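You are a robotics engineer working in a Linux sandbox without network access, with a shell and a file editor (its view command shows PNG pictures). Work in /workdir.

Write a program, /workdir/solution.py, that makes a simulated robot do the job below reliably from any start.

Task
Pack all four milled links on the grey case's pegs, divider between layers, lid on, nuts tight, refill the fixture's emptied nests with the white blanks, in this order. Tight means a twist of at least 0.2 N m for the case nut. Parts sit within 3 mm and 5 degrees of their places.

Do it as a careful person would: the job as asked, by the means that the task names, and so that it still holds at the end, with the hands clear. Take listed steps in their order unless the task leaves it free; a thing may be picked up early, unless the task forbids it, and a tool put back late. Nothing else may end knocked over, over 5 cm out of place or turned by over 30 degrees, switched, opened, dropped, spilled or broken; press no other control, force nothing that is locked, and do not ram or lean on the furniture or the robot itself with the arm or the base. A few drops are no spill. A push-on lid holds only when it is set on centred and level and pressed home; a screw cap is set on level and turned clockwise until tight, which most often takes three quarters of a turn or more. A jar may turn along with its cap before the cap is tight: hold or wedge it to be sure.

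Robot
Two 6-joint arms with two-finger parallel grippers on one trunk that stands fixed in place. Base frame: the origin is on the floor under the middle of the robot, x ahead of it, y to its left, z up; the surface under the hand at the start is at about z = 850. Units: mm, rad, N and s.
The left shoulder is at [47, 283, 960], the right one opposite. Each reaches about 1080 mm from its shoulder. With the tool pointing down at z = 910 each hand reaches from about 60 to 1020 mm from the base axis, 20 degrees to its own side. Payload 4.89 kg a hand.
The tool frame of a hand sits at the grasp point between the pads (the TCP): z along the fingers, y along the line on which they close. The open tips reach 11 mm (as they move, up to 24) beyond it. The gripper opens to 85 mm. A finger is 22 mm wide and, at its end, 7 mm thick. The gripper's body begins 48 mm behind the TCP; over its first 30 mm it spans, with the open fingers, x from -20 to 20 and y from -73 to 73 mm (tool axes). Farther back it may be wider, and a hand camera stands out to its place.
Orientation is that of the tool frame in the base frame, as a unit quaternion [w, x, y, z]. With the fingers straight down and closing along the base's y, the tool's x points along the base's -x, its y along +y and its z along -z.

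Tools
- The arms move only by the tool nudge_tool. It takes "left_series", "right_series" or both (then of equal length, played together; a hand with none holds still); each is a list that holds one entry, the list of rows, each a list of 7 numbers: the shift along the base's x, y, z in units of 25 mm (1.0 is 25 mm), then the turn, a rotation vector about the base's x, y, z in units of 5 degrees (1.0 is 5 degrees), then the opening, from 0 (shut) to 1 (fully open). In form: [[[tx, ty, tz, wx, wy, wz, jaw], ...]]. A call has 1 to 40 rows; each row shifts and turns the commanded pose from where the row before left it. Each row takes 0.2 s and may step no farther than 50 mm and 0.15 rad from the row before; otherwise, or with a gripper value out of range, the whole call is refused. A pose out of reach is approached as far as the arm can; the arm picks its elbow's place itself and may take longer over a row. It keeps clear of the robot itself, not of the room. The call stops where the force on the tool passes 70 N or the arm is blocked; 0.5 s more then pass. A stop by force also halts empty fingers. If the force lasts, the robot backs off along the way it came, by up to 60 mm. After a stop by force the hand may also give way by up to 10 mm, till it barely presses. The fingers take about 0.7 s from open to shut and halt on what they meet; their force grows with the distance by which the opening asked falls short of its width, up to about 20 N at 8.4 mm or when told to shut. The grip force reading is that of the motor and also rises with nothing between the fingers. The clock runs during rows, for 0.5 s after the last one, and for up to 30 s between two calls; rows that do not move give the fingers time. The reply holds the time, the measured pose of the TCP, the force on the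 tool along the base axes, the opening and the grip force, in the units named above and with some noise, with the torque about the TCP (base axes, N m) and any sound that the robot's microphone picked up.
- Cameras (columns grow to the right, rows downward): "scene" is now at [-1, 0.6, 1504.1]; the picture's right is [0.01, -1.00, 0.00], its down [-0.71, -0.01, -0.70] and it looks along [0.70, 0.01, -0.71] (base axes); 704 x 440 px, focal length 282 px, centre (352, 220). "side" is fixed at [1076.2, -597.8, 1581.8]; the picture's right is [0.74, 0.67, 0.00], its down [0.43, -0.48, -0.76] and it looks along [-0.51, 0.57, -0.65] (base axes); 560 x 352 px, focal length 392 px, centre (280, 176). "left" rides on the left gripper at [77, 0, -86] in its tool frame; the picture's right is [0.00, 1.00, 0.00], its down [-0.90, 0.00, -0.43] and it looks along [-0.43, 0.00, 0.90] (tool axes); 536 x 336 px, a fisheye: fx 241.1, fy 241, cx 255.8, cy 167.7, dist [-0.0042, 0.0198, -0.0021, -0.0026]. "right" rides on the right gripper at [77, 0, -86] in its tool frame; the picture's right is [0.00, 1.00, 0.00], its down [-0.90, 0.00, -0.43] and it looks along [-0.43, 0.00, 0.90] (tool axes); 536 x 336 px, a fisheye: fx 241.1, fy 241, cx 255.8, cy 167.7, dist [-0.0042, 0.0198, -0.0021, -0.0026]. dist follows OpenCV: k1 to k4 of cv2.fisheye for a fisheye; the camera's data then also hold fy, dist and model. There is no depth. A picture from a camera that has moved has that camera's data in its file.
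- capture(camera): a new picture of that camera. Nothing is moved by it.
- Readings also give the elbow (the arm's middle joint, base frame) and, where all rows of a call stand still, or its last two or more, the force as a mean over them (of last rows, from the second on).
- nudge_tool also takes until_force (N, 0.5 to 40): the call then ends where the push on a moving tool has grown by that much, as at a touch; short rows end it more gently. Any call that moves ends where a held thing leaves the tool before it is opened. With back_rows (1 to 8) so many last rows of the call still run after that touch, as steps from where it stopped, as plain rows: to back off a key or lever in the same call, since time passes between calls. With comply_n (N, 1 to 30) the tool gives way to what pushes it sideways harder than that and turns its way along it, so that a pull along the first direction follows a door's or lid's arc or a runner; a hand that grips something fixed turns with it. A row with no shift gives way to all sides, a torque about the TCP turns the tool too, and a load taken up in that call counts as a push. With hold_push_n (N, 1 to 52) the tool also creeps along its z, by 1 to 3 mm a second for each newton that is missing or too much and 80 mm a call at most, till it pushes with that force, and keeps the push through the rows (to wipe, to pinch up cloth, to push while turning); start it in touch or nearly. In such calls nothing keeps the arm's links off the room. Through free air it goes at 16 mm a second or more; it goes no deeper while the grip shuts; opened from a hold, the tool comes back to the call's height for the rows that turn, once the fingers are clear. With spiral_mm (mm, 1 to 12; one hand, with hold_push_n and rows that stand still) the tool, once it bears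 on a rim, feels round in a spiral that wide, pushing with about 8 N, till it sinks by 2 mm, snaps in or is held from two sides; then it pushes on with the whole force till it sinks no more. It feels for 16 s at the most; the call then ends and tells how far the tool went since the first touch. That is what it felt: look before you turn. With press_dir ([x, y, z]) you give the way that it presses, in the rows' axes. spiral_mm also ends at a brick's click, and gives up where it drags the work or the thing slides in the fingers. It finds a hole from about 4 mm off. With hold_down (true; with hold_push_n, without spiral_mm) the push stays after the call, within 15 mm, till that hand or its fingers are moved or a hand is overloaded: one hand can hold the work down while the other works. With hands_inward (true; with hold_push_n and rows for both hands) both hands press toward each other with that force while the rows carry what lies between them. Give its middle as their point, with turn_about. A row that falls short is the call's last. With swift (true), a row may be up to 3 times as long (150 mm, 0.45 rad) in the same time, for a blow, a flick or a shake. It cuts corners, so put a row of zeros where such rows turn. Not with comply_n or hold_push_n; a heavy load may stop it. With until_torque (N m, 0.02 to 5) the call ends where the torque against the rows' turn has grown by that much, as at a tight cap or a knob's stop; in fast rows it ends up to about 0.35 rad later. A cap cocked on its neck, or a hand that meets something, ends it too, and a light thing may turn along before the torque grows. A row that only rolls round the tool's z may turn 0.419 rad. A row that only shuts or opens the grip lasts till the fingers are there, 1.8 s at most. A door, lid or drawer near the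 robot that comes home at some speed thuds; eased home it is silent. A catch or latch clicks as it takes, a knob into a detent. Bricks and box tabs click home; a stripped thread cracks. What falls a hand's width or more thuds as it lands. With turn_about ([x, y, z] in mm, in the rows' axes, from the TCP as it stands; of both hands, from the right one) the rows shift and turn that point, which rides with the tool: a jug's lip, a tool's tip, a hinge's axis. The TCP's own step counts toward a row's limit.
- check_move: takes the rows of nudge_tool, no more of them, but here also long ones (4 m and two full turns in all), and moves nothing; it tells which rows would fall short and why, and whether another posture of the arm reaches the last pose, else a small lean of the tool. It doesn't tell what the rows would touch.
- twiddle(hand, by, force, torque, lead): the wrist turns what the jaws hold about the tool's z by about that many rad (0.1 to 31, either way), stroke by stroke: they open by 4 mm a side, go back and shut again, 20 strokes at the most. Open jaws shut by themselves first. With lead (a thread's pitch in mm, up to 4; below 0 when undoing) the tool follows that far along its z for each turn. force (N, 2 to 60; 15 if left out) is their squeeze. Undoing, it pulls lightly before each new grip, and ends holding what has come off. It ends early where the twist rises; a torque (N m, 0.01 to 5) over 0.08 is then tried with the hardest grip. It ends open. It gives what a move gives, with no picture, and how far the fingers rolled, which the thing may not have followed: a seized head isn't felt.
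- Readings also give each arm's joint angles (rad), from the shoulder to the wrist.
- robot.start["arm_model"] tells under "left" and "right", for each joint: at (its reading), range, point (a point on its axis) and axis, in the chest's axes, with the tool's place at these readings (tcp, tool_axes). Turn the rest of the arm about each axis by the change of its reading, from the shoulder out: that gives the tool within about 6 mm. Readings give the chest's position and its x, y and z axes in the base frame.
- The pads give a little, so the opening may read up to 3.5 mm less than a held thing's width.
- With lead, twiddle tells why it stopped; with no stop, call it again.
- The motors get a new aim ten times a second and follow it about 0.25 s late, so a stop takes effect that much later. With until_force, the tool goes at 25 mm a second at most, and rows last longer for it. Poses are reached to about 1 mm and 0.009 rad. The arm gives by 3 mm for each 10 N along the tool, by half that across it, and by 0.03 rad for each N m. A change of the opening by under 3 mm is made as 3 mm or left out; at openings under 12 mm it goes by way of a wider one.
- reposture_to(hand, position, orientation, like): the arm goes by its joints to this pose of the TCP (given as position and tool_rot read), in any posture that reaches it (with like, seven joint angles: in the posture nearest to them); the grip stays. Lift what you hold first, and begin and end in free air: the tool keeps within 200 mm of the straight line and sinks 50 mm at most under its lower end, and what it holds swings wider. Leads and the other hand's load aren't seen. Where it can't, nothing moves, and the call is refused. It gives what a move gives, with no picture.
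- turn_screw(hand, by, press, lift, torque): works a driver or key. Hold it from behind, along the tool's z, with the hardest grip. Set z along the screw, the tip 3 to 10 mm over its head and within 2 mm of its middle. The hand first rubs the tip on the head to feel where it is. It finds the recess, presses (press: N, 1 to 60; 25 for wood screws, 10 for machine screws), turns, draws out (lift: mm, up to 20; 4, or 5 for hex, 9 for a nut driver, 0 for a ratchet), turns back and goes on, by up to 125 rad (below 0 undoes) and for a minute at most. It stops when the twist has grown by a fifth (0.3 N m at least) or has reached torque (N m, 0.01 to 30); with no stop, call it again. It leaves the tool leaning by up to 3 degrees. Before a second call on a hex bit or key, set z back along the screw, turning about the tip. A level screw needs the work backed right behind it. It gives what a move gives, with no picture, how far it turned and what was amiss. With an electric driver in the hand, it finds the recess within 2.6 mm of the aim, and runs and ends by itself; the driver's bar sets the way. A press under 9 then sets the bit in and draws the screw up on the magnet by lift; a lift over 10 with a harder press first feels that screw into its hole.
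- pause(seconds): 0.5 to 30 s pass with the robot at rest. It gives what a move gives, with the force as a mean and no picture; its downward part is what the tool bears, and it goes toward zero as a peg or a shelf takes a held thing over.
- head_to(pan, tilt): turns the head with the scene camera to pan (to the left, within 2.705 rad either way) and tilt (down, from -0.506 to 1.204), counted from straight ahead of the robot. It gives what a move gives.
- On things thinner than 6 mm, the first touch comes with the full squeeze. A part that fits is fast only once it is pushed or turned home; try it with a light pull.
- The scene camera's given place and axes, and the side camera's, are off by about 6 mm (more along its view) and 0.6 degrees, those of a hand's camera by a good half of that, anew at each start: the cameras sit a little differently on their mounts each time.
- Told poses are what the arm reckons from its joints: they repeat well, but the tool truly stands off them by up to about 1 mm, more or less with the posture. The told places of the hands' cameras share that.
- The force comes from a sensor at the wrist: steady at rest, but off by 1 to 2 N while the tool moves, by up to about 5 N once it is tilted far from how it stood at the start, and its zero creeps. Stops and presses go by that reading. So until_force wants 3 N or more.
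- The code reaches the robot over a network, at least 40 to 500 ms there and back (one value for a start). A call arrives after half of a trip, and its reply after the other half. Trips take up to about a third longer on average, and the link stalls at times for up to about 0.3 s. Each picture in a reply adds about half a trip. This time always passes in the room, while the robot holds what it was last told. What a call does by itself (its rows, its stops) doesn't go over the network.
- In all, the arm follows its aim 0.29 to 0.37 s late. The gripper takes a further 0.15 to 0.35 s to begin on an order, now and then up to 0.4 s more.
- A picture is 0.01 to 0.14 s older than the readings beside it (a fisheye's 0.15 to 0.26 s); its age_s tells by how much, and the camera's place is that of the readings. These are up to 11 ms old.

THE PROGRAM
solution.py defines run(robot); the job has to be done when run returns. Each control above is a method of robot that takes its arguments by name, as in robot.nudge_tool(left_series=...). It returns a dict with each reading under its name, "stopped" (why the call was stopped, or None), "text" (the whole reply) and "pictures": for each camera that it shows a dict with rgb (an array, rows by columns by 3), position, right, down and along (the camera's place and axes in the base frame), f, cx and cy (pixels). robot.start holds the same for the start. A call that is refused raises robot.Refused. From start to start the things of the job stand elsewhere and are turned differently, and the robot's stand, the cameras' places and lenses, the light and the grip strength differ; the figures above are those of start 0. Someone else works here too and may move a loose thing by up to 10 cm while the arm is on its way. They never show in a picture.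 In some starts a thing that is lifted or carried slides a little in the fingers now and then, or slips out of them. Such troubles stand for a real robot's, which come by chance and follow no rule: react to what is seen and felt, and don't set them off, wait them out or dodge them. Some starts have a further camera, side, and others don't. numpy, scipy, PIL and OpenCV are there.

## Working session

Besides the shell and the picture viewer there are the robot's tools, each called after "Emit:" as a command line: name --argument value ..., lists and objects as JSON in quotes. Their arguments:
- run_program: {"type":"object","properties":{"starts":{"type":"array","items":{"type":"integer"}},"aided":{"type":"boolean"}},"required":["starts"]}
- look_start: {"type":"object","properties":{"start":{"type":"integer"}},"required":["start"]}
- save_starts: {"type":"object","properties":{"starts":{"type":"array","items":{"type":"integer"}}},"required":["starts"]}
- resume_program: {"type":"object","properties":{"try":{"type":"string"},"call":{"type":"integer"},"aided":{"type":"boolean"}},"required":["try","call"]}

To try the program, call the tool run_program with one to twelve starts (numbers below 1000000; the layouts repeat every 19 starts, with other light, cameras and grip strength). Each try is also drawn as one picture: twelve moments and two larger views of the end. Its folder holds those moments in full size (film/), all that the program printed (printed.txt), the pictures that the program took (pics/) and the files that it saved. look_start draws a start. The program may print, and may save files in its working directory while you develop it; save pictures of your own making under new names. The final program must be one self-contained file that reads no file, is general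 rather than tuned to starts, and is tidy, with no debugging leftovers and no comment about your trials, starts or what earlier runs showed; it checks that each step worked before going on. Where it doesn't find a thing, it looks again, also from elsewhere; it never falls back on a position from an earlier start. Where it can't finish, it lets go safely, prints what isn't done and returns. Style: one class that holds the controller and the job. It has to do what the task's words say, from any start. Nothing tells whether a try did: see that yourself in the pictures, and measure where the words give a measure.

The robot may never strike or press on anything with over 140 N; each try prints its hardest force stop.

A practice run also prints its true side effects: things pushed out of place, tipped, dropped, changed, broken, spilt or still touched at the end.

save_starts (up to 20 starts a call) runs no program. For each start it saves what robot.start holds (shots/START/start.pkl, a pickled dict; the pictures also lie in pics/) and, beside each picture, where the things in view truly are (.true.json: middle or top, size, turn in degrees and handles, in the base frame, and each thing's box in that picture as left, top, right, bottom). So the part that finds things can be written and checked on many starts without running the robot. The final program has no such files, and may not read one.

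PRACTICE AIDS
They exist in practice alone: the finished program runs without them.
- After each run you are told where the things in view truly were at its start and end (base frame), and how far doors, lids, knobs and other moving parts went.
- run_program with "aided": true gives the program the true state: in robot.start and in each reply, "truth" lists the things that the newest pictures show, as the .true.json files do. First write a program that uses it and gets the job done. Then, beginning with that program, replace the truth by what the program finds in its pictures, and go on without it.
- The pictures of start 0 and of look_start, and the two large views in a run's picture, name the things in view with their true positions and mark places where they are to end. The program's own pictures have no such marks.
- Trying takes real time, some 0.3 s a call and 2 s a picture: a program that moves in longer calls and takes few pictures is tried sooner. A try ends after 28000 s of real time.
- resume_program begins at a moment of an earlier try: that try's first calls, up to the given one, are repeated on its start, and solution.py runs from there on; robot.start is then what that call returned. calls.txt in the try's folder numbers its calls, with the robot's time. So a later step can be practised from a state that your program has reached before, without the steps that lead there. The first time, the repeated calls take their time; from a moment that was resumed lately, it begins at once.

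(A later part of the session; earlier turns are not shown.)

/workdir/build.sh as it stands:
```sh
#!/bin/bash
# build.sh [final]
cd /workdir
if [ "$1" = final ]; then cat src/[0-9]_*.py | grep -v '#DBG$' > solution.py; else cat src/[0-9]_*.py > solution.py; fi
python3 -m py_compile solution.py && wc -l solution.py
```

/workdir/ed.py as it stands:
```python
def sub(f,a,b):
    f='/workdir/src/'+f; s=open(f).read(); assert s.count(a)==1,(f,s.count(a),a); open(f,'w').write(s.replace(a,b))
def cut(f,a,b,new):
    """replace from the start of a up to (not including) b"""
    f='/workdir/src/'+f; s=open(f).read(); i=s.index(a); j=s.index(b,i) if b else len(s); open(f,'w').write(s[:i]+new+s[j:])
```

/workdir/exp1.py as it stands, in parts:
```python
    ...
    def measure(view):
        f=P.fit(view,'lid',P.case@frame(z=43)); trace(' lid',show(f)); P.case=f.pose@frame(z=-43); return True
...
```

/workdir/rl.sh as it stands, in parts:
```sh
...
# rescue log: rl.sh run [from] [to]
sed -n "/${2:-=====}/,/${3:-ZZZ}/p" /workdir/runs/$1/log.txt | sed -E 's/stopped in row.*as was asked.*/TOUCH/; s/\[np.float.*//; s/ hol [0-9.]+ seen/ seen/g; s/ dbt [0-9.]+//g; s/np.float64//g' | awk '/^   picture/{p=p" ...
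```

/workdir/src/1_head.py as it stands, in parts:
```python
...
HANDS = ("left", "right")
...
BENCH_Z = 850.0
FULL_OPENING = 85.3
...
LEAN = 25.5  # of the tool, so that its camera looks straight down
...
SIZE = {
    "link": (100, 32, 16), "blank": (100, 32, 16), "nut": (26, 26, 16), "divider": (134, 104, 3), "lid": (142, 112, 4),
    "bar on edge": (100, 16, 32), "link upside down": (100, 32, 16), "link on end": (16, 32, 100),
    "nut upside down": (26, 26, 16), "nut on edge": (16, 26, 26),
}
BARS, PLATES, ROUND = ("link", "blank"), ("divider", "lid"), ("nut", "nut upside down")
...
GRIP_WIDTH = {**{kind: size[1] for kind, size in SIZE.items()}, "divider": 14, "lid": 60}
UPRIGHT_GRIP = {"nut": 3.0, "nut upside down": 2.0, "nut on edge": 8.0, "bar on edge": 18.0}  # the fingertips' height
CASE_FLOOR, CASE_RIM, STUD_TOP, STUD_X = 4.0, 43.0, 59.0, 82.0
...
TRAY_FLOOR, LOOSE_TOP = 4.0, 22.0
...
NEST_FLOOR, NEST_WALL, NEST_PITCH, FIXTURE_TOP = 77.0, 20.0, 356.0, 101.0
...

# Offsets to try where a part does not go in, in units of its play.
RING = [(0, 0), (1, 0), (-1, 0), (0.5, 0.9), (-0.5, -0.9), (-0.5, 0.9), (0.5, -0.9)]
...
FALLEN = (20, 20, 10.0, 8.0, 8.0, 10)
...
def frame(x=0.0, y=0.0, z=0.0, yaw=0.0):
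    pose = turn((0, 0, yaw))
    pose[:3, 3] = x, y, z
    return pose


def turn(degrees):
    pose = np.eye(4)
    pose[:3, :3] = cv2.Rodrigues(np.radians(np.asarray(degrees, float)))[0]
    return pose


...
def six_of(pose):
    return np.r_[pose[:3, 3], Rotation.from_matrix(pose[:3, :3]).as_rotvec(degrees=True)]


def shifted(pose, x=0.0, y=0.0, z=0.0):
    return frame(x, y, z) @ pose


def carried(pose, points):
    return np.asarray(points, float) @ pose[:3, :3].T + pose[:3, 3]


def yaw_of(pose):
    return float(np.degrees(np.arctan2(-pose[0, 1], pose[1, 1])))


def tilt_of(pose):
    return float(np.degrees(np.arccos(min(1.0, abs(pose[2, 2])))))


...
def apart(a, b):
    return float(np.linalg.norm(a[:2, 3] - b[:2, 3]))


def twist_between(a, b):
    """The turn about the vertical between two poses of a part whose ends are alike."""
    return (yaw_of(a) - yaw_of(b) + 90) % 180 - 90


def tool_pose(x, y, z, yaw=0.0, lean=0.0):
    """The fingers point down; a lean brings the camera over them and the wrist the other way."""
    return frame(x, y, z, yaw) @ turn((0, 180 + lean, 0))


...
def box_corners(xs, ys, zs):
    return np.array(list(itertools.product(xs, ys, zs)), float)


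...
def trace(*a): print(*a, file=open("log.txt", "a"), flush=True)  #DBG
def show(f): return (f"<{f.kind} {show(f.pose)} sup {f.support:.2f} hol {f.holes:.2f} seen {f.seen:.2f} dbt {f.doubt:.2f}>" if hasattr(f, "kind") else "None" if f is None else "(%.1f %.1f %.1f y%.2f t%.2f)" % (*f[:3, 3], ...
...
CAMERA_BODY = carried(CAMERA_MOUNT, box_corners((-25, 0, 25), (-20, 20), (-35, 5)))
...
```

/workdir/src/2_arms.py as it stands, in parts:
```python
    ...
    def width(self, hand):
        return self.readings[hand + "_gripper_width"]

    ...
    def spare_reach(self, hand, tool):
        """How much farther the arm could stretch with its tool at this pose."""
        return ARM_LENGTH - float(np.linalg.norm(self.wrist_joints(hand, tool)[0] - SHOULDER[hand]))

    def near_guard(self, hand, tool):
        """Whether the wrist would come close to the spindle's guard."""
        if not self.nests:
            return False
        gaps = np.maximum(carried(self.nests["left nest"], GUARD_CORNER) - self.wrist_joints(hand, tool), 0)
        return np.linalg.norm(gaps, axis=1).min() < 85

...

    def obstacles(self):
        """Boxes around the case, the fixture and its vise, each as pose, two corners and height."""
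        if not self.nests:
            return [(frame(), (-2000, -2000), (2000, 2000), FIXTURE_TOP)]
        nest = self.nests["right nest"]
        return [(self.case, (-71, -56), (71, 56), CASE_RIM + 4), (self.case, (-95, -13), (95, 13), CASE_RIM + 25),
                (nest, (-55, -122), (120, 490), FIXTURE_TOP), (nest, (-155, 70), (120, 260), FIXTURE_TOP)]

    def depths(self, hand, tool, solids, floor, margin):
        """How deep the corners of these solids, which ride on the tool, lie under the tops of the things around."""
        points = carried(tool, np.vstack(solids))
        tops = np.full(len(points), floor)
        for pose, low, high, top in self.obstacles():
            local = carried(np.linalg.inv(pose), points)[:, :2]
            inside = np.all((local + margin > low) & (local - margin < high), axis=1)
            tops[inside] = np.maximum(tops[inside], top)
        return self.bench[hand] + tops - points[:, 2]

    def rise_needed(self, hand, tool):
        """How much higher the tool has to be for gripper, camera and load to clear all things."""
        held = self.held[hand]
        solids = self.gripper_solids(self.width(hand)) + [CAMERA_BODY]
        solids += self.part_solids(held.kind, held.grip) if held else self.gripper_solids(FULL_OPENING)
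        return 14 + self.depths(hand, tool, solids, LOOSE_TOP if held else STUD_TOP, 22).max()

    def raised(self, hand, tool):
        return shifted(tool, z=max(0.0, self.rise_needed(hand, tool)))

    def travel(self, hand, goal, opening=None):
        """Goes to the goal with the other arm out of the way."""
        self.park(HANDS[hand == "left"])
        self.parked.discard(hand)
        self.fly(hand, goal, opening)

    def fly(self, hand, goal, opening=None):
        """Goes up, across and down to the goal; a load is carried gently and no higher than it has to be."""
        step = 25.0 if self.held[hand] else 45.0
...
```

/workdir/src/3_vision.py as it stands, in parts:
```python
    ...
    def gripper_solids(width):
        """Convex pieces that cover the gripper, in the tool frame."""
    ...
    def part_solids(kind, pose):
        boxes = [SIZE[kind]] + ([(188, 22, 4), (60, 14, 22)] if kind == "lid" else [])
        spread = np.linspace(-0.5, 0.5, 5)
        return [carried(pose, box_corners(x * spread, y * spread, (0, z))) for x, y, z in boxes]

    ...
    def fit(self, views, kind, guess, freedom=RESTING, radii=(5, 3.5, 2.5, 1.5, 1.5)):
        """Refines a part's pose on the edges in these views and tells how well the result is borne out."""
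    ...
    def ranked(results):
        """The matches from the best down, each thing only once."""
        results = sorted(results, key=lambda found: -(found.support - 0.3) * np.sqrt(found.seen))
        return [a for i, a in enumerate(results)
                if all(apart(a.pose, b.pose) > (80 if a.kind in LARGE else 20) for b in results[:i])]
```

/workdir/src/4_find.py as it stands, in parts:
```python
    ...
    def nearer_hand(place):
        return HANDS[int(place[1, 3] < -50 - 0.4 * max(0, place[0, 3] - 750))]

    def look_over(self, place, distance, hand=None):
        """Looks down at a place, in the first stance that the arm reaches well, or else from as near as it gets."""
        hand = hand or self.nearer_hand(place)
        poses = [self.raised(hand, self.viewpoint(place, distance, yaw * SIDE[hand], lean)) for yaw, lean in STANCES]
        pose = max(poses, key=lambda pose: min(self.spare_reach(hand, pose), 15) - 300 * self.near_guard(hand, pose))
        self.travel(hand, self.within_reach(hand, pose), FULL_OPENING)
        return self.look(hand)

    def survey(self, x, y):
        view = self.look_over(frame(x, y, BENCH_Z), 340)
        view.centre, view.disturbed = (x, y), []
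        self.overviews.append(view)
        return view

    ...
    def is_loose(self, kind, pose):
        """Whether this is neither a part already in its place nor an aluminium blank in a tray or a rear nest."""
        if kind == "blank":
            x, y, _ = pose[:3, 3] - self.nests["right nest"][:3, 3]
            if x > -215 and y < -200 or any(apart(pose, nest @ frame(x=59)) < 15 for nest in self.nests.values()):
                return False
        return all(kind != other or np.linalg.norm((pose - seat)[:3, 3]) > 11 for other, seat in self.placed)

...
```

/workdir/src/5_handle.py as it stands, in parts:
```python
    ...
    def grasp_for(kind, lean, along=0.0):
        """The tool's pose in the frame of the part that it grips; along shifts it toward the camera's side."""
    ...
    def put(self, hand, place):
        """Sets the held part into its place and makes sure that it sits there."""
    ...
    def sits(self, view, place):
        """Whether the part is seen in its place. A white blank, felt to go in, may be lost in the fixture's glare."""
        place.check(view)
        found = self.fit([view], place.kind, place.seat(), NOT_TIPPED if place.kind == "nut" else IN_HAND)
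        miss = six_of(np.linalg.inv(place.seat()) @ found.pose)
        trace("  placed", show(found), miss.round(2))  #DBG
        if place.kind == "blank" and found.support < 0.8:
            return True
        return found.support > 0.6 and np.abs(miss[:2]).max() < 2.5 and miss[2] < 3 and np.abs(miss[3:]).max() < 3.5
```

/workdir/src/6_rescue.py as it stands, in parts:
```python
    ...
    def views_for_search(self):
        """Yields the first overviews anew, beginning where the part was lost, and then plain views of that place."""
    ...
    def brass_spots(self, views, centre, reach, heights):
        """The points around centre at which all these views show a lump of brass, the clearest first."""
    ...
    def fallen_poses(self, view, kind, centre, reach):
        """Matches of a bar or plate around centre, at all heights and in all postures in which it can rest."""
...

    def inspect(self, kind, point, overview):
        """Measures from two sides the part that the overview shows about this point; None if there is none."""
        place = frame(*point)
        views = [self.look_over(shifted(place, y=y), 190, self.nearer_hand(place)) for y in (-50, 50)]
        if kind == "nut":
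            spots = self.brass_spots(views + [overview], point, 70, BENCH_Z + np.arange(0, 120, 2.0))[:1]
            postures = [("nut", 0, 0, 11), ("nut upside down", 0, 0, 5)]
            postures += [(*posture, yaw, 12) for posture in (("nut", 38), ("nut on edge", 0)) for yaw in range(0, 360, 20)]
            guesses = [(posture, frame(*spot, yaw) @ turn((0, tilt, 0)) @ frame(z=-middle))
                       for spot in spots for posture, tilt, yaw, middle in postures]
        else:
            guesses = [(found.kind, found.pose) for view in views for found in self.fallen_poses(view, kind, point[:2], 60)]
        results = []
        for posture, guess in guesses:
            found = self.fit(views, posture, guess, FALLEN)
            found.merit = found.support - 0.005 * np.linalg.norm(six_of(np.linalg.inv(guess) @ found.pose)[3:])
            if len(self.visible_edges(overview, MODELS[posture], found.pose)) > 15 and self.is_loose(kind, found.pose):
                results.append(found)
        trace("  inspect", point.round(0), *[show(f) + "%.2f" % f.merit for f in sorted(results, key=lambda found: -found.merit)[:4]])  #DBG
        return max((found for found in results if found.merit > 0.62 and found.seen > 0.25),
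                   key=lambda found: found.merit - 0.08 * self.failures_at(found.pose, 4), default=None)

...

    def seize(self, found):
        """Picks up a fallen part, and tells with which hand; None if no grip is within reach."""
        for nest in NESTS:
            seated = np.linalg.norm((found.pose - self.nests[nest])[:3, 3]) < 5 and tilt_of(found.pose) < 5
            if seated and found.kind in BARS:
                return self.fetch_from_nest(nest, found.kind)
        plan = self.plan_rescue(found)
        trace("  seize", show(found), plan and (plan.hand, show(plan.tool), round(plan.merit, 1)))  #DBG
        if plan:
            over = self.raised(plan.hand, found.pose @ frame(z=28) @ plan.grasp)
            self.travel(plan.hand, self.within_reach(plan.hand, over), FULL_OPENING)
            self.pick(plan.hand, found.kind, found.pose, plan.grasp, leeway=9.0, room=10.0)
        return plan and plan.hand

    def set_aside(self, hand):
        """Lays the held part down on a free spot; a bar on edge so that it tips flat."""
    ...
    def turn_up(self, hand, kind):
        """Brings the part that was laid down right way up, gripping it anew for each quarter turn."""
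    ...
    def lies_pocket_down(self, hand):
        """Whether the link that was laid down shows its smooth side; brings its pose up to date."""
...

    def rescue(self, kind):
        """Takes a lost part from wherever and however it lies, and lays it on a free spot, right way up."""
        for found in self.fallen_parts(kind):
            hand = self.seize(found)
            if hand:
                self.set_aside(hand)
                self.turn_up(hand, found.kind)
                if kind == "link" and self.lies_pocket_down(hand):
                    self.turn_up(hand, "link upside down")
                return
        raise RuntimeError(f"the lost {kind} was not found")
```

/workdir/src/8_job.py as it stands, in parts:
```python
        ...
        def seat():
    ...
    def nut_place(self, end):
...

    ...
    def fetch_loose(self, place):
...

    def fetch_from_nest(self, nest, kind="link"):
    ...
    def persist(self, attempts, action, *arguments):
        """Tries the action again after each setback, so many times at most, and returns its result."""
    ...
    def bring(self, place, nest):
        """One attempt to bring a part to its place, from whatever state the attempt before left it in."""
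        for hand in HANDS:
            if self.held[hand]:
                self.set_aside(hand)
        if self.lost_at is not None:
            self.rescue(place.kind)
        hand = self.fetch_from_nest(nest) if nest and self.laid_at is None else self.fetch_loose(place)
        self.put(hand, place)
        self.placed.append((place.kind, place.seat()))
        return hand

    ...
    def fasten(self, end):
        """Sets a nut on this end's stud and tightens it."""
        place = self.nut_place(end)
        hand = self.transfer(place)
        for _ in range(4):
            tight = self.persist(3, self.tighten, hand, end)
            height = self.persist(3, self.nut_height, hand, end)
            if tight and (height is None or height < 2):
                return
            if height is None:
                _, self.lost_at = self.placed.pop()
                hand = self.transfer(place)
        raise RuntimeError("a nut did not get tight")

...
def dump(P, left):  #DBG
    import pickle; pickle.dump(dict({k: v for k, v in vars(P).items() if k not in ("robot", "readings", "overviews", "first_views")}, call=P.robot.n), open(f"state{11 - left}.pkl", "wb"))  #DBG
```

View /workdir/v/a.png

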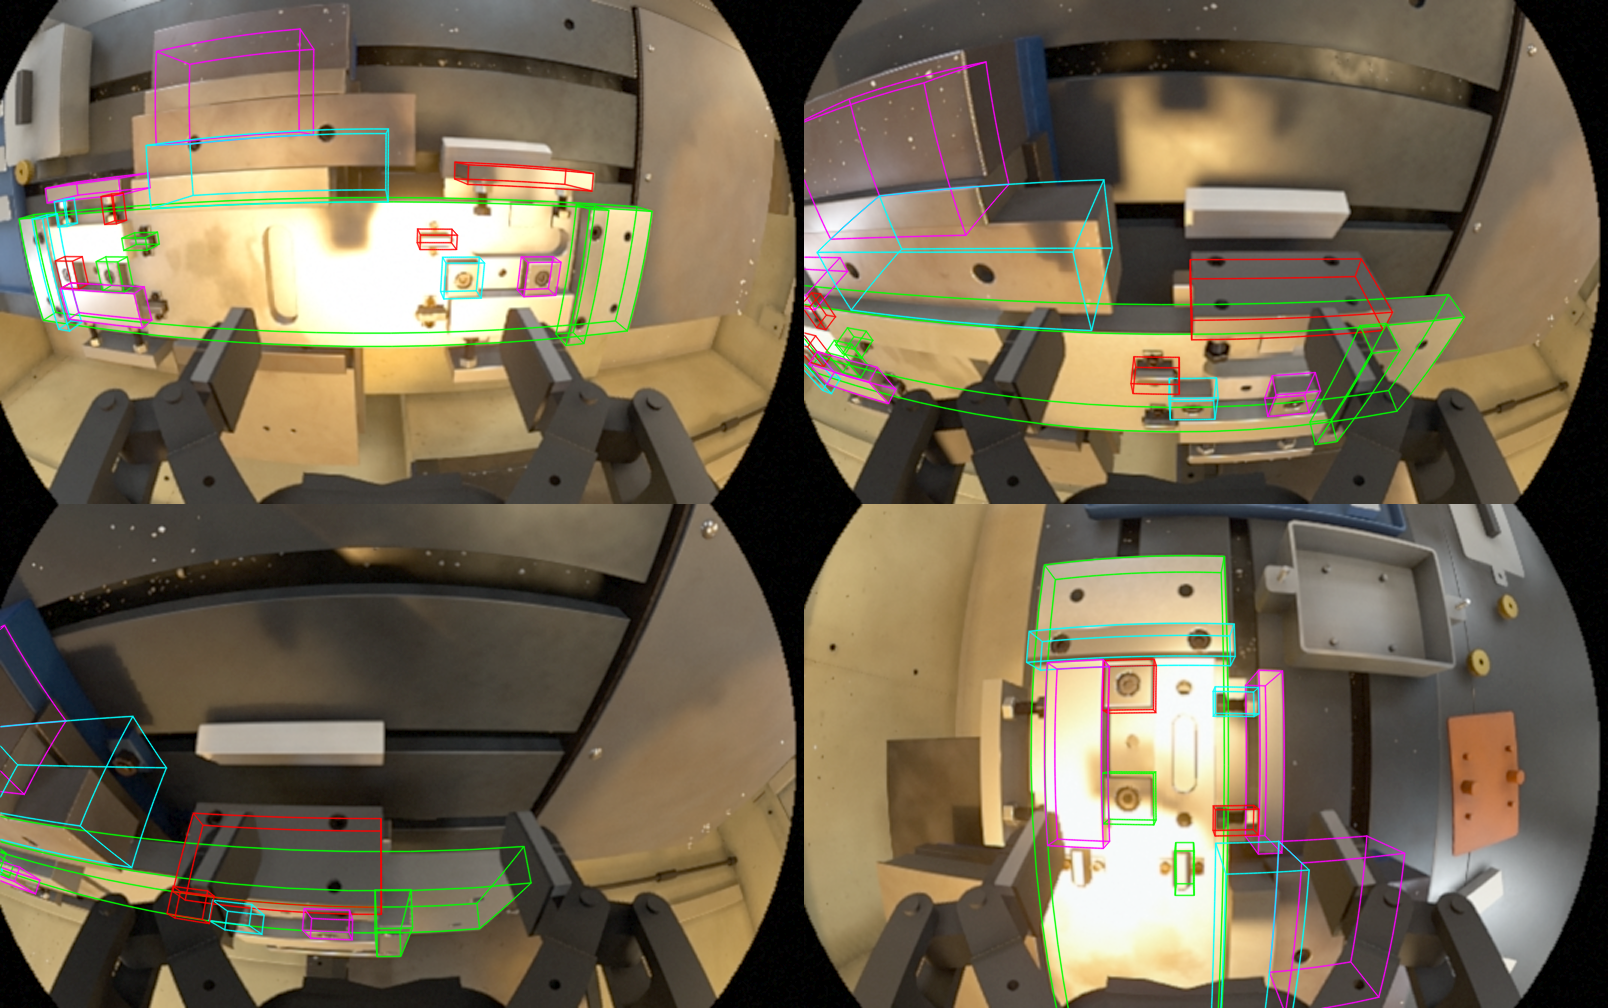

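```bash
cd /workdir && cp -r src src_v21 && cat ed.py && cat > /tmp/e1.py <<'E'
from ed import *
sub('1_head','''# Offsets to try where''','''# Solid pieces, each as two corners and its height over the bench: of half the case, of a nest, of the fixture.
CASE_BLOCKS = (((-71, 53), (71, 56), CASE_RIM), ((68, -56), (71, 56), CASE_RIM), ((68, -11), (93, 11), CASE_RIM))
NEST_BLOCKS = (((-52, -44), (-39, 53), 93), ((16, -52), (43, -26), 91), ((16, 9), (43, 35), 91), ((43, -50), (75, 50), 93))
FIXTURE_BLOCKS = (((-24, -122), (90, 489), NEST_FLOOR), ((-26, -68), (86, -50), 97), ((-26, 406), (86, 424), 97),
                  ((-150, 72), (-24, 205), 60), ((-85, 62), (-45, 265), 72))

# Offsets to try where''')
sub('1_head','''def tool_pose(''','''def coincide(pose, seat, tolerance):
    """Whether a part whose ends are alike lies at this seat."""
    angle = max(tilt_of(pose), abs(twist_between(pose, seat)))
    return apart(pose, seat) < tolerance and (pose - seat)[2, 3] < tolerance + 0.5 and angle < tolerance + 1


def tool_pose(''')
cut('2_arms','    def obstacles(self):','    def raised(self','''    def obstacles(self):
        """Roomy boxes around the case, the fixture and its vise, each as pose, two corners and height."""
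        if not self.nests:
            return [(frame(), (-2000, -2000), (2000, 2000), FIXTURE_TOP)]
        nest = self.nests["right nest"]
        return [(self.case, (-71, -56), (71, 56), CASE_RIM + 4), (self.case, (-95, -13), (95, 13), CASE_RIM + 25),
                (nest, (-55, -122), (120, 490), FIXTURE_TOP), (nest, (-155, 70), (120, 260), FIXTURE_TOP)]

    def blocks(self):
        """Boxes that closely fit the case's walls, the fixture and the parts in their places."""
        boxes = [(self.case @ frame(yaw=yaw), *box) for yaw in (0, 180) for box in CASE_BLOCKS]
        boxes += [(nest, *box) for nest in self.nests.values() for box in NEST_BLOCKS]
        boxes += [(self.nests["right nest"], *box) for box in FIXTURE_BLOCKS]
        for place in self.placed:
            seat, (length, width, height) = place.seat(), SIZE[place.kind]
            boxes.append((seat, (-length / 2, -width / 2), (length / 2, width / 2), seat[2, 3] - BENCH_Z + height))
        return boxes

    def depths(self, hand, points, boxes, floor=0.0, margin=0.0):
        """How deep these points lie under the tops of the boxes, or elsewhere under this height over the bench."""
        tops = np.full(len(points), floor)
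        for pose, low, high, top in boxes:
            local = carried(np.linalg.inv(pose), points)[:, :2]
            inside = np.all((local + margin > low) & (local - margin < high), axis=1)
            tops[inside] = np.maximum(tops[inside], top)
        return self.bench[hand] + tops - points[:, 2]

    def rise_needed(self, hand, tool):
        """How much higher the tool has to be for gripper, camera and load to clear all things."""
        held = self.held[hand]
        solids = self.gripper_solids(self.width(hand)) + [CAMERA_BODY]
        solids += self.part_solids(held.kind, held.grip) if held else self.gripper_solids(FULL_OPENING)
        points = carried(tool, np.vstack(solids))
        return 14 + self.depths(hand, points, self.obstacles(), LOOSE_TOP if held else STUD_TOP, 22).max()

''')
sub('4_find','''        return all(kind != other or np.linalg.norm((pose - seat)[:3, 3]) > 11 for other, seat in self.placed)''',
'''        return all(kind != place.kind or np.linalg.norm((pose - place.seat())[:3, 3]) > 11 for place in self.placed)''')
sub('5_handle','''        return found.support > 0.6 and np.abs(miss[:2]).max() < 2.5 and miss[2] < 3 and np.abs(miss[3:]).max() < 3.5''',
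'''        return found.support > 0.6 and coincide(found.pose, place.seat(), 2.8)''')
sub('5_handle','''        miss = six_of(np.linalg.inv(place.seat()) @ found.pose)
        trace("  placed", show(found), miss.round(2))  #DBG''','''        trace("  placed", show(found), six_of(np.linalg.inv(place.seat()) @ found.pose).round(2))  #DBG''')
cut('6_rescue','    def inspect(self','    def seize(self','''    def leads(self, kind):
        """Yields points where the lost part may lie, each with the overviews that show it; first where it fell."""
        lost = self.lost_at[:3, 3]
        yield lost + (0, 0, self.depths("left", lost[None], self.blocks())[0]), []
        for view in self.views_for_search():
            if kind == "nut":
                points = self.brass_spots([view], view.centre, 330, [BENCH_Z + 30])
            else:
                results = self.ranked(found for found in self.fallen_poses(view, kind, view.centre, 280)
                                      if found.seen > 0.5 and found.support > 0.7 and self.is_loose(kind, found.pose)
                                      and -15 < found.pose[2, 3] - BENCH_Z < FIXTURE_TOP + 20)
                trace("  fallen", *map(show, results[:5]))  #DBG
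                points = [found.pose[:3, 3] for found in results]
            for point in points[:3]:
                yield point, [view]

    def inspect(self, place, point, overviews):
        """Measures from two sides the lost part that may lie about this point; None if it is not there."""
        kind, hand = place.kind, self.nearer_hand(frame(*point))
        views = [self.look_over(frame(*point + offset), 190, hand) for offset in ((-45, -45, 0), (10, 45, 0))]
        if apart(frame(*point), place.seat()) < 130:
            place.measure(views[1])
        if kind == "nut":
            spots = self.brass_spots(views + overviews, point, 70, BENCH_Z + np.arange(0, 120, 2.0))[:2]
            postures = [("nut", 0, 0, 11), ("nut upside down", 0, 0, 5)]
            postures += [(*posture, yaw, 12) for posture in (("nut", 38), ("nut on edge", 0)) for yaw in range(0, 360, 20)]
            guesses = [(posture, frame(*spot, yaw) @ turn((0, tilt, 0)) @ frame(z=-middle))
                       for spot in spots for posture, tilt, yaw, middle in postures]
        else:
            guesses = [(found.kind, found.pose) for view in views for found in self.fallen_poses(view, kind, point[:2], 70)]
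        results = []
        for posture, guess in guesses:
            found = self.fit(views, posture, guess, FALLEN)
            failures = sum(np.linalg.norm((found.pose - failed.part)[:3, 3]) < 4 for failed in self.failed_grips)
            tipped = np.linalg.norm(six_of(np.linalg.inv(guess) @ found.pose)[3:])
            found.merit = found.support - 0.005 * tipped - 0.05 * failures
            if found.merit > 0.62 and found.seen > 0.25 and self.is_loose(kind, found.pose):
                results.append(found)
        results.sort(key=lambda found: -found.merit)
        trace("  inspect", point.round(0), *[show(f) + "%.2f" % f.merit + "R" * bool(self.rests(hand, f)) + "N" * self.is_new(f) for f in self.ranked(results)[:4]])  #DBG
        return next((found for found in results if self.rests(hand, found) and self.is_new(found)), None)

    def rests(self, hand, found):
        """Whether a match lies as a real part would: neither sunk into the things around nor floating over them."""
        (length, width, height), spread = SIZE[found.kind], np.linspace(-0.4, 0.4, 7)
        core = carried(found.pose, box_corners(length * spread, width * spread, (height / 2,)))
        hull = np.vstack(self.part_solids(found.kind, found.pose))
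        return (np.mean(self.depths(hand, core, self.blocks()) > 4) < 0.5
                and self.depths(hand, hull, self.obstacles(), LOOSE_TOP, 8).max() > -10)

    def is_new(self, found):
        """Whether the first overviews do not show the same edges there, or a part has since been taken from there."""
        if any(np.linalg.norm((found.pose - pose)[:3, 3]) < 25 for _, pose in self.first_views[0].disturbed):
            return True
        fits = (self.fit([view], found.kind, found.pose, (2, 2, 2, 1, 1, 1), (2.5, 1.5)) for view in self.first_views)
        return all(fit.seen < 0.5 or fit.support < 0.9 * found.support for fit in fits)

    def plan_rescue(self, found):
        """The grip on a fallen part that is within reach, keeps clear of things and is unlike those that failed."""
        kind, blocks, plans = found.kind, self.blocks(), []
        solids = self.gripper_solids(GRIP_WIDTH[kind] + 10) + [CAMERA_BODY]
        body = np.vstack([(solid[:, None] + solid).reshape(-1, 3) / 2 for solid in solids])
        yaws = range(0, 360, 20) if kind in ROUND else (0, 180)
        leans = (0,) if kind in UPRIGHT_GRIP else (LEAN, 0, 38)
        alongs = (0, 8, -8, 18, -18, 35, -35) if kind in (*BARS, "bar on edge") else (0,)
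        for hand, yaw, lean, along in itertools.product(HANDS, yaws, leans, alongs):
            grasp = frame(yaw=yaw) @ self.grasp_for(kind, lean, along)
            tool = found.pose @ grasp
            spare = min(self.spare_reach(hand, shifted(tool, z=z)) for z in (0, 30))
            if spare < 4 or abs(yaw_of(tool)) > 135 or self.near_guard(hand, shifted(tool, z=30)):
                continue
            swept = np.vstack([carried(found.pose @ frame(z=z) @ grasp, body) for z in (0, 20)])
            blocked = max(0.0, self.depths(hand, swept, blocks, margin=1.0).max())
            likeness = sum(1 / (1 + np.sum((six_of(np.linalg.inv(failed.tool) @ tool) / 20) ** 2))
                           for failed in self.failed_grips)
            merit = (min(spare, 20) - blocked - 15 * likeness - 0.1 * abs(along) - 0.01 * abs(yaw_of(tool))
                     - 0.02 * tilt_of(tool) + 2 * (hand == self.nearer_hand(found.pose)))
            plans.append(SimpleNamespace(hand=hand, grasp=grasp, tool=tool, merit=merit))
            plans[-1].note = (lean, along, round(blocked, 1))  #DBG
        return max(plans, key=lambda plan: plan.merit, default=None)

''')
sub('6_rescue','''            seated = np.linalg.norm((found.pose - self.nests[nest])[:3, 3]) < 5 and tilt_of(found.pose) < 5
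            if seated and found.kind in BARS:''','''            if found.kind in BARS and coincide(found.pose, self.nests[nest] @ frame(yaw=90), 4.0):''')
sub('6_rescue','round(plan.merit, 1)))','round(plan.merit, 1), plan.note))')
cut('6_rescue','    def rescue(self',None,'''    def rescue(self, place):
        """Lays a lost part on a free spot, right way up, and tells True; False if it has fallen into its place."""
        for found in filter(None, (self.inspect(place, *lead) for lead in self.leads(place.kind))):
            if found.kind == place.kind != "nut" and coincide(found.pose, place.seat(), 2.8):
                return False
            hand = self.seize(found)
            if hand:
                self.set_aside(hand)
                self.turn_up(hand, found.kind)
                if place.kind == "link" and self.lies_pocket_down(hand):
                    self.turn_up(hand, "link upside down")
                return True
        self.lost_at = None
        raise RuntimeError(f"the lost {place.kind} was not found")
''')
cut('8_job','        if self.lost_at is not None:\n            self.rescue','        raise RuntimeError("a nut did not get tight")','''        if self.lost_at is None or self.rescue(place):
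            place.hand = self.fetch_from_nest(nest) if nest and self.laid_at is None else self.fetch_loose(place)
            self.put(place.hand, place)

    def transfer(self, place, nest=None):
        """Brings a part to its place, from a nest or from where it lies loose."""
        trace("=====", place.kind, nest, self.readings["t"], "call", self.robot.n)  #DBG
        self.persist(14, self.bring, place, nest)
        self.placed.append(place)
        self.lost_at, self.laid_at, self.failed_grips = None, None, []

    def fasten(self, end):
        """Sets a nut on this end's stud and tightens it."""
        place = self.nut_place(end)
        self.transfer(place)
        for _ in range(4):
            tight = self.persist(3, self.tighten, place.hand, end)
            height = self.persist(3, self.nut_height, place.hand, end)
            if tight and (height is None or height < 2):
                return
            if height is None:
                self.lost_at = self.placed.pop().seat()
                self.transfer(place)
''')
sub('8_job','''if k not in ("robot", "readings", "overviews", "first_views")}, call=P.robot.n)''','''if k not in ("robot", "readings", "overviews", "first_views")}, placed=[(p.kind, p.seat()) for p in P.placed], firsts=[(v.shot, v.centre) for v in P.first_views], disturbed=P.first_views[0].disturbed, call=P.robot.n)''')
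sub('4_find','''        view.centre, view.disturbed = (x, y), []
''','''        view.centre, view.disturbed = (x, y), []
        view.shot = self.shots  #DBG
''')
E
python3 /tmp/e1.py 2>&1 || (cp /tmp/e1.py e1.py && python3 e1.py); ./build.sh
```

```text
def sub(f,a,b):
    f='/workdir/src/'+f; s=open(f).read(); assert s.count(a)==1,(f,s.count(a),a); open(f,'w').write(s.replace(a,b))
def cut(f,a,b,new):
    """replace from the start of a up to (not including) b"""
    f='/workdir/src/'+f; s=open(f).read(); i=s.index(a); j=s.index(b,i) if b else len(s); open(f,'w').write(s[:i]+new+s[j:])
Traceback (most recent call last):
  File "/tmp/e1.py", line 2, in <module>
    sub('1_head','''# Offsets to try where''','''# Solid pieces, each as two corners and its height over the bench: of half the case, of a nest, of the fixture.
    ~~~^^^^^^^^^^^^^^^^^^^^^^^^^^^^^^^^^^^^^^^^^^^^^^^^^^^^^^^^^^^^^^^^^^^^^^^^^^^^^^^^^^^^^^^^^^^^^^^^^^^^^^^^^^^^^^^^^^^^^^^^^^^^^^^^^^^^^^^^^^^^^^^^^^^^^^^^^
  File "/workdir/ed.py", line 2, in sub
    f='/workdir/src/'+f; s=open(f).read(); assert s.count(a)==1,(f,s.count(a),a); open(f,'w').write(s.replace(a,b))
                           ~~~~^^^
FileNotFoundError: [Errno 2] No such file or directory: '/workdir/src/1_head'
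1411 solution.pyTraceback (most recent call last):
  File "/workdir/e1.py", line 2, in <module>
    sub('1_head','''# Offsets to try where''','''# Solid pieces, each as two corners and its height over the bench: of half the case, of a nest, of the fixture.
    ~~~^^^^^^^^^^^^^^^^^^^^^^^^^^^^^^^^^^^^^^^^^^^^^^^^^^^^^^^^^^^^^^^^^^^^^^^^^^^^^^^^^^^^^^^^^^^^^^^^^^^^^^^^^^^^^^^^^^^^^^^^^^^^^^^^^^^^^^^^^^^^^^^^^^^^^^^^^
    CASE_BLOCKS = (((-71, 53), (71, 56), CASE_RIM), ((68, -56), (71, 56), CASE_RIM), ((68, -11), (93, 11), CASE_RIM))
    ^^^^^^^^^^^^^^^^^^^^^^^^^^^^^^^^^^^^^^^^^^^^^^^^^^^^^^^^^^^^^^^^^^^^^^^^^^^^^^^^^^^^^^^^^^^^^^^^^^^^^^^^^^^^^^^^^
    ...<3 lines>...
    
    
    # Offsets to try where''')
    ^^^^^^^^^^^^^^^^^^^^^^^^^^
  File "/workdir/ed.py", line 2, in sub
    f='/workdir/src/'+f; s=open(f).read(); assert s.count(a)==1,(f,s.count(a),a); open(f,'w').write(s.replace(a,b))
                           ~~~~^^^
FileNotFoundError: [Errno 2] No such file or directory: '/workdir/src/1_head'
```

```bash
cd /workdir && sed -i "s#f='/workdir/src/'+f;#f='/workdir/src/'+f.removesuffix('.py')+'.py';#" ed.py && python3 e1.py && ./build.sh && for r in 021_start0 021_start1 021_start13; do echo "## $r"; grep -E "DROP|inspect|=====" runs/$r/log.txt | sed -E 's/np.float64//g; s/ hol [0-9.]+ seen/ seen/g; s/ dbt [0-9.]+//g' | cut -c1-130 | head -40; done
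```

```text
1453 solution.py
## 021_start0
===== link None 99.1 call 52
DROPPED link [683.5 -57.9 958.9] 0.0 [([683.0, -44.0, 884.0], 0.0, 27)]
  inspect [684. -48. 879.] <link (682.8 -47.7 877.1 y-90.15 t27.11) sup 0.97 seen 1.00>0.96 <link (682.8 -47.7 877.1 y-90.15 t27.1
===== link None 225.3 call 108
DROPPED link [ 638.4 -356.7  907.6] 0.0 [([639.0, -350.0, 862.0], -1.0, 0)]
  inspect [ 638. -351.  857.] <link (638.8 -350.1 855.0 y-91.41 t0.59) sup 1.00 seen 1.00>1.00 <link (638.8 -350.1 855.0 y-91.41 t
===== divider None 332.4 call 160
DROPPED divider [589.5  44.  964.8] 0.0 [([576.0, 103.0, 860.0], 159.0, 0)]
  inspect [575. 103. 852.] <divider (575.4 103.1 850.6 y-20.62 t0.61) sup 1.00 seen 0.89>1.00 <divider (575.4 103.1 850.5 y-20.62 
===== link right nest 436.4 call 210
DROPPED link [684.4 -25.6 925.7] 0.0 [([685.0, -26.0, 881.0], -1.0, 0), ([626.0, -25.0, 862.0], 180.0, 0), ([684.0, -25.0, 862.0],
  inspect [685. -26. 873.] <link (684.8 -25.8 873.1 y-90.73 t1.13) sup 1.00 seen 1.00>1.00 <link (684.8 -25.8 873.1 y-90.73 t1.12)
  inspect [685. -26. 873.] <link (684.4 -26.1 873.2 y-90.68 t1.52) sup 1.00 seen 1.00>1.00 <link (684.3 -26.0 873.2 y-90.70 t1.52)
  inspect [684. -26. 874.] <link (683.2 -26.2 873.3 y-91.16 t1.58) sup 1.00 seen 1.00>1.00 <link (683.2 -26.2 873.3 y-91.16 t1.55)
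  inspect [684. -26. 873.] <link (683.0 -26.2 873.3 y-91.19 t1.61) sup 1.00 seen 1.00>1.00 <link (683.0 -26.2 873.3 y88.82 t1.64) 
  inspect [684. -27. 873.] <link (683.2 -26.3 873.2 y-91.16 t1.29) sup 1.00 seen 1.00>1.00 <link (683.2 -26.3 873.2 y88.84 t1.30) 
  inspect [681. -26. 874.] <link (680.1 -26.1 873.2 y-90.80 t1.65) sup 1.00 seen 1.00>1.00 <link (680.1 -26.1 873.2 y-90.80 t1.64)
  inspect [681. -27. 874.] <link (680.2 -26.1 873.3 y-90.83 t1.51) sup 1.00 seen 1.00>1.00 <link (680.2 -26.1 873.3 y-90.84 t1.52)
  inspect [681. -26. 873.] <link (680.2 -26.1 873.2 y-90.92 t1.32) sup 1.00 seen 1.00>1.00 <link (680.2 -26.1 873.2 y89.07 t1.34) 
  inspect [681. -26. 874.] <link (680.3 -26.1 873.3 y-90.84 t1.38) sup 1.00 seen 1.00>1.00 <link (680.3 -26.1 873.3 y-90.84 t1.39)
  inspect [681. -26. 874.] <link (680.2 -26.1 873.2 y89.09 t1.42) sup 1.00 seen 1.00>1.00 <link (680.2 -26.1 873.2 y-90.91 t1.40) 
  inspect [681. -26. 874.] <link (680.1 -26.1 873.4 y-90.89 t1.74) sup 1.00 seen 1.00>1.00 <link (680.1 -26.1 873.4 y-90.88 t1.75)
===== link left nest 903.7 call 383
===== lid None 939.9 call 402
===== nut None 979.2 call 425
===== nut None 1137.3 call 485
DROPPED nut [570.5 -22.8 943.9] 0.0 [([570.0, -23.0, 911.0], 71.0, 0), ([734.0, -26.0, 905.0], -114.0, 0)]
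  inspect [590.   2. 880.] <nut (570.2 -23.2 902.7 y0.02 t2.12) sup 0.84 seen 0.65>0.83 <nut upside down (569.4 -23.4 909.2 y0.04 
===== blank None 1370.4 call 589
DROPPED blank [560.4 247.5 956. ] 0.0 [([523.0, 254.0, 858.0], -67.0, 0), ([516.0, 339.0, 858.0], -97.0, 180)]
  inspect [516. 339. 851.] <blank (522.9 253.6 850.4 y22.99 t0.45) sup 1.00 seen 0.98>1.00 <blank (515.7 338.7 850.7 y-7.14 t0.44)
===== blank None 1466.1 call 637
DROPPED blank [805.4 438.  993.4] 0.0 [([752.0, 461.0, 856.0], 0.0, 28)]
  inspect [750. 460. 839.] <blank (748.2 460.8 850.2 y-89.68 t27.50) sup 0.97 seen 1.00>0.94 <bar on edge (753.7 461.1 828.3 y-89.
  inspect [741. 462. 836.] <blank (748.9 461.3 849.1 y-90.03 t28.14) sup 0.99 seen 0.71>0.96 <bar on edge (752.4 461.3 828.8 y-89.
  inspect [750. 457. 845.] <bar on edge (753.1 461.2 828.8 y-89.59 t15.24) sup 0.75 seen 1.00>0.75 <bar on edge (728.2 461.1 841.7
  inspect [767. 460. 856.] <bar on edge (830.9 517.6 914.3 y-0.27 t1.49) sup 0.94 seen 0.59>0.91 <blank (748.5 460.9 849.7 y-89.95
  inspect [746. 423. 919.] <blank (748.6 460.8 850.0 y-89.38 t27.64) sup 0.98 seen 1.00>0.93 <blank (753.3 462.4 842.6 y-89.74 t8.
  inspect [767. 452. 869.] <bar on edge (748.0 461.3 831.3 y-89.98 t14.30) sup 0.81 seen 1.00>0.80 <bar on edge (755.1 461.2 831.8
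  inspect [804. 111. 934.] <blank (806.1 81.5 927.1 y-90.81 t3.56) sup 0.67 seen 1.00>0.65 <bar on edge (781.9 83.0 862.5 y-89.43 
## 021_start1
===== link None 124.2 call 55
DROPPED link [733.2 -83.4 958.9] 0.0 [([856.0, 51.0, 935.0], 0.0, 0), ([734.0, -74.0, 862.0], 0.0, 0)]
  inspect [734. -72. 855.] <link (734.2 -73.0 853.9 y-89.79 t0.42) sup 0.98 seen 0.96>0.98 <link (734.2 -73.0 853.9 y-89.79 t0.37)
  inspect [805.  62. 899.] <link (855.2 51.9 926.6 y-89.76 t1.15) sup 0.93 seen 0.69>0.92 <link (855.2 51.9 926.6 y-89.76 t1.10) s
===== link None 419.2 call 193
DROPPED link [ 720.8 -277.3  929.3] 0.0 [([735.0, -323.0, 880.0], 2.0, 0)]
  inspect [ 734. -323.  874.] <link (734.9 -322.3 871.8 y-87.76 t1.07) sup 0.95 seen 1.00>0.94 <link (734.9 -322.3 871.8 y-87.76 t
===== divider None 549.5 call 248
DROPPED divider [702.5 -51.9 957.2] 0.0 [([699.0, 32.0, 881.0], 179.0, 25)]
  inspect [700.  26. 876.] <divider (698.9 28.4 870.7 y-0.64 t23.90) sup 0.91 seen 0.89>0.91 <divider (698.9 28.3 870.8 y-0.65 t23
===== link right nest 670.2 call 302
  inspect [730.  33. 908.] <bar on edge (771.8 51.9 896.9 y-92.53 t5.43) sup 0.81 seen 0.69>0.79 <bar on edge (699.6 52.3 868.6 y-
  inspect [722.  34. 892.] <bar on edge (788.3 -15.6 848.8 y-85.67 t6.40) sup 0.88 seen 0.74>0.87 <bar on edge (699.0 53.1 864.3 y
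  inspect [731.  34. 915.] <bar on edge (792.8 -2.7 823.1 y-83.21 t44.11) sup 0.88 seen 0.79>0.87 <bar on edge (798.3 56.6 864.9 y
  inspect [814.  69. 882.] <bar on edge (802.3 76.6 872.8 y-88.79 t12.51) sup 0.81 seen 1.00>0.74 <bar on edge (802.3 76.6 872.8 y
  inspect [718.  31. 886.] <bar on edge (701.9 52.3 862.2 y-89.78 t3.87) sup 0.89 seen 1.00>0.87 <bar on edge (701.4 52.3 862.3 y-
  inspect [716.  32. 880.] <bar on edge (701.1 51.9 861.8 y-89.91 t2.40) sup 0.92 seen 1.00>0.88 <bar on edge (702.1 51.9 861.7 y-
  inspect [720.  31. 889.] <bar on edge (699.9 52.5 862.8 y-88.81 t4.98) sup 0.83 seen 1.00>0.82 <bar on edge (699.4 52.3 863.1 y-
  inspect [717.  30. 885.] <bar on edge (698.8 51.9 862.3 y-89.03 t3.91) sup 0.88 seen 1.00>0.85 <bar on edge (701.8 52.4 862.8 y-
  inspect [742.  35. 944.] <bar on edge (806.2 75.3 909.8 y-88.42 t8.86) sup 0.79 seen 0.75>0.74 <bar on edge (766.0 -7.8 896.6 y-
  inspect [737.  43. 923.] <bar on edge (777.6 49.1 850.9 y-89.61 t21.57) sup 0.94 seen 0.85>0.94 <bar on edge (778.8 32.6 848.5 y
  inspect [718.  27. 887.] <bar on edge (702.4 51.6 862.4 y-89.64 t4.98) sup 0.90 seen 1.00>0.89 <bar on edge (702.7 51.7 862.5 y-
  inspect [727.  49. 904.] <bar on edge (770.1 55.1 899.6 y-89.37 t1.87) sup 0.88 seen 0.64>0.88 <bar on edge (784.9 -15.0 859.0 y
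  inspect [741.  37. 938.] <bar on edge (806.5 54.5 908.5 y-90.26 t9.72) sup 0.91 seen 0.67>0.89 <bar on edge (783.3 -6.6 883.6 y-
  inspect [741.  37. 938.] <bar on edge (802.5 54.6 911.5 y-89.76 t13.72) sup 0.91 seen 0.73>0.91 <bar on edge (783.1 53.5 871.9 y
  inspect [717.  31. 882.] <bar on edge (699.7 51.8 862.2 y-89.70 t1.54) sup 0.92 seen 1.00>0.88 <bar on edge (702.0 52.3 862.3 y-
  inspect [741.  37. 938.] <bar on edge (802.3 54.8 910.7 y-89.65 t14.92) sup 0.93 seen 0.69>0.92 <bar on edge (786.2 37.0 869.5 y
  inspect [718.  33. 886.] <bar on edge (750.9 43.8 876.0 y-89.22 t9.04) sup 0.85 seen 0.70>0.84 <bar on edge (780.6 -15.9 857.7 y
## 021_start13
===== link None 117.2 call 55
===== link None 159.5 call 76
===== divider None 197.4 call 96
DROPPED divider [522.  -68.2 964. ] 0.0 [([514.0, -41.0, 860.0], 70.0, 0)]
  inspect [513. -41. 851.] <divider (514.2 -40.9 850.2 y69.42 t0.59) sup 0.98 seen 0.91>0.98 <divider (514.2 -40.9 850.1 y69.43 t0
===== link right nest 308.3 call 147
  inspect [ 682. -174.  924.] <link (731.6 -91.0 850.1 y-43.68 t0.29) sup 0.98 seen 0.80>0.96 <bar on edge (634.1 -136.4 865.1 y0.
  inspect [ 671. -232.  862.] <bar on edge (715.3 -180.8 861.1 y-90.35 t5.07) sup 0.77 seen 0.78>0.76 <bar on edge (715.3 -180.8 8
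  inspect [ 670. -213.  879.] <bar on edge (719.1 -176.9 845.6 y-89.57 t5.01) sup 0.82 seen 0.78>0.81 <bar on edge (708.0 -170.3 8
  inspect [ 674. -202.  891.] <bar on edge (726.2 -172.8 834.8 y-89.94 t1.72) sup 0.83 seen 0.83>0.83 <bar on edge (724.5 -179.5 8
  inspect [ 673. -207.  886.] <bar on edge (721.6 -182.2 847.5 y-93.68 t5.06) sup 0.88 seen 0.74>0.87 <bar on edge (731.3 -208.8 8
  inspect [ 672. -211.  862.] <bar on edge (648.0 -243.5 844.5 y0.31 t20.48) sup 0.66 seen 1.00>0.64 <bar on edge (729.2 -207.7 85
  inspect [ 705. -179.  865.] <bar on edge (712.1 -176.6 868.5 y85.56 t6.42) sup 0.69 seen 0.97>0.68 <bar on edge (747.1 -206.7 84
  inspect [671. -86. 914.] <link (731.7 -91.2 850.1 y-43.58 t0.25) sup 1.00 seen 0.94>1.00 <link (731.7 -91.2 850.1 y-43.58 t0.26)
  inspect [ 669. -108.  881.] <link (731.2 -91.1 850.8 y-43.61 t0.60) sup 1.00 seen 0.86>1.00 <link (731.2 -91.1 850.9 y-43.61 t0.
  inspect [674. -86. 913.] <link (731.2 -91.2 850.9 y-43.55 t0.57) sup 0.99 seen 0.94>0.99 <link (731.2 -91.2 850.9 y-43.57 t0.55)
  inspect [687. -39. 900.] <link (732.5 -92.3 849.9 y-43.72 t0.72) sup 1.00 seen 0.85>1.00 <link (732.5 -92.2 849.9 y-43.72 t0.73)
  inspect [ 683. -184.  919.] <bar on edge (745.4 -206.9 850.1 y-90.08 t7.96) sup 0.75 seen 0.85>0.72 <bar on edge (720.7 -203.9 8
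  inspect [730. -96. 855.] <link (731.4 -91.1 850.2 y-43.60 t0.61) sup 0.99 seen 1.00>0.99 <link (731.4 -91.1 850.2 y-43.60 t0.62)
```

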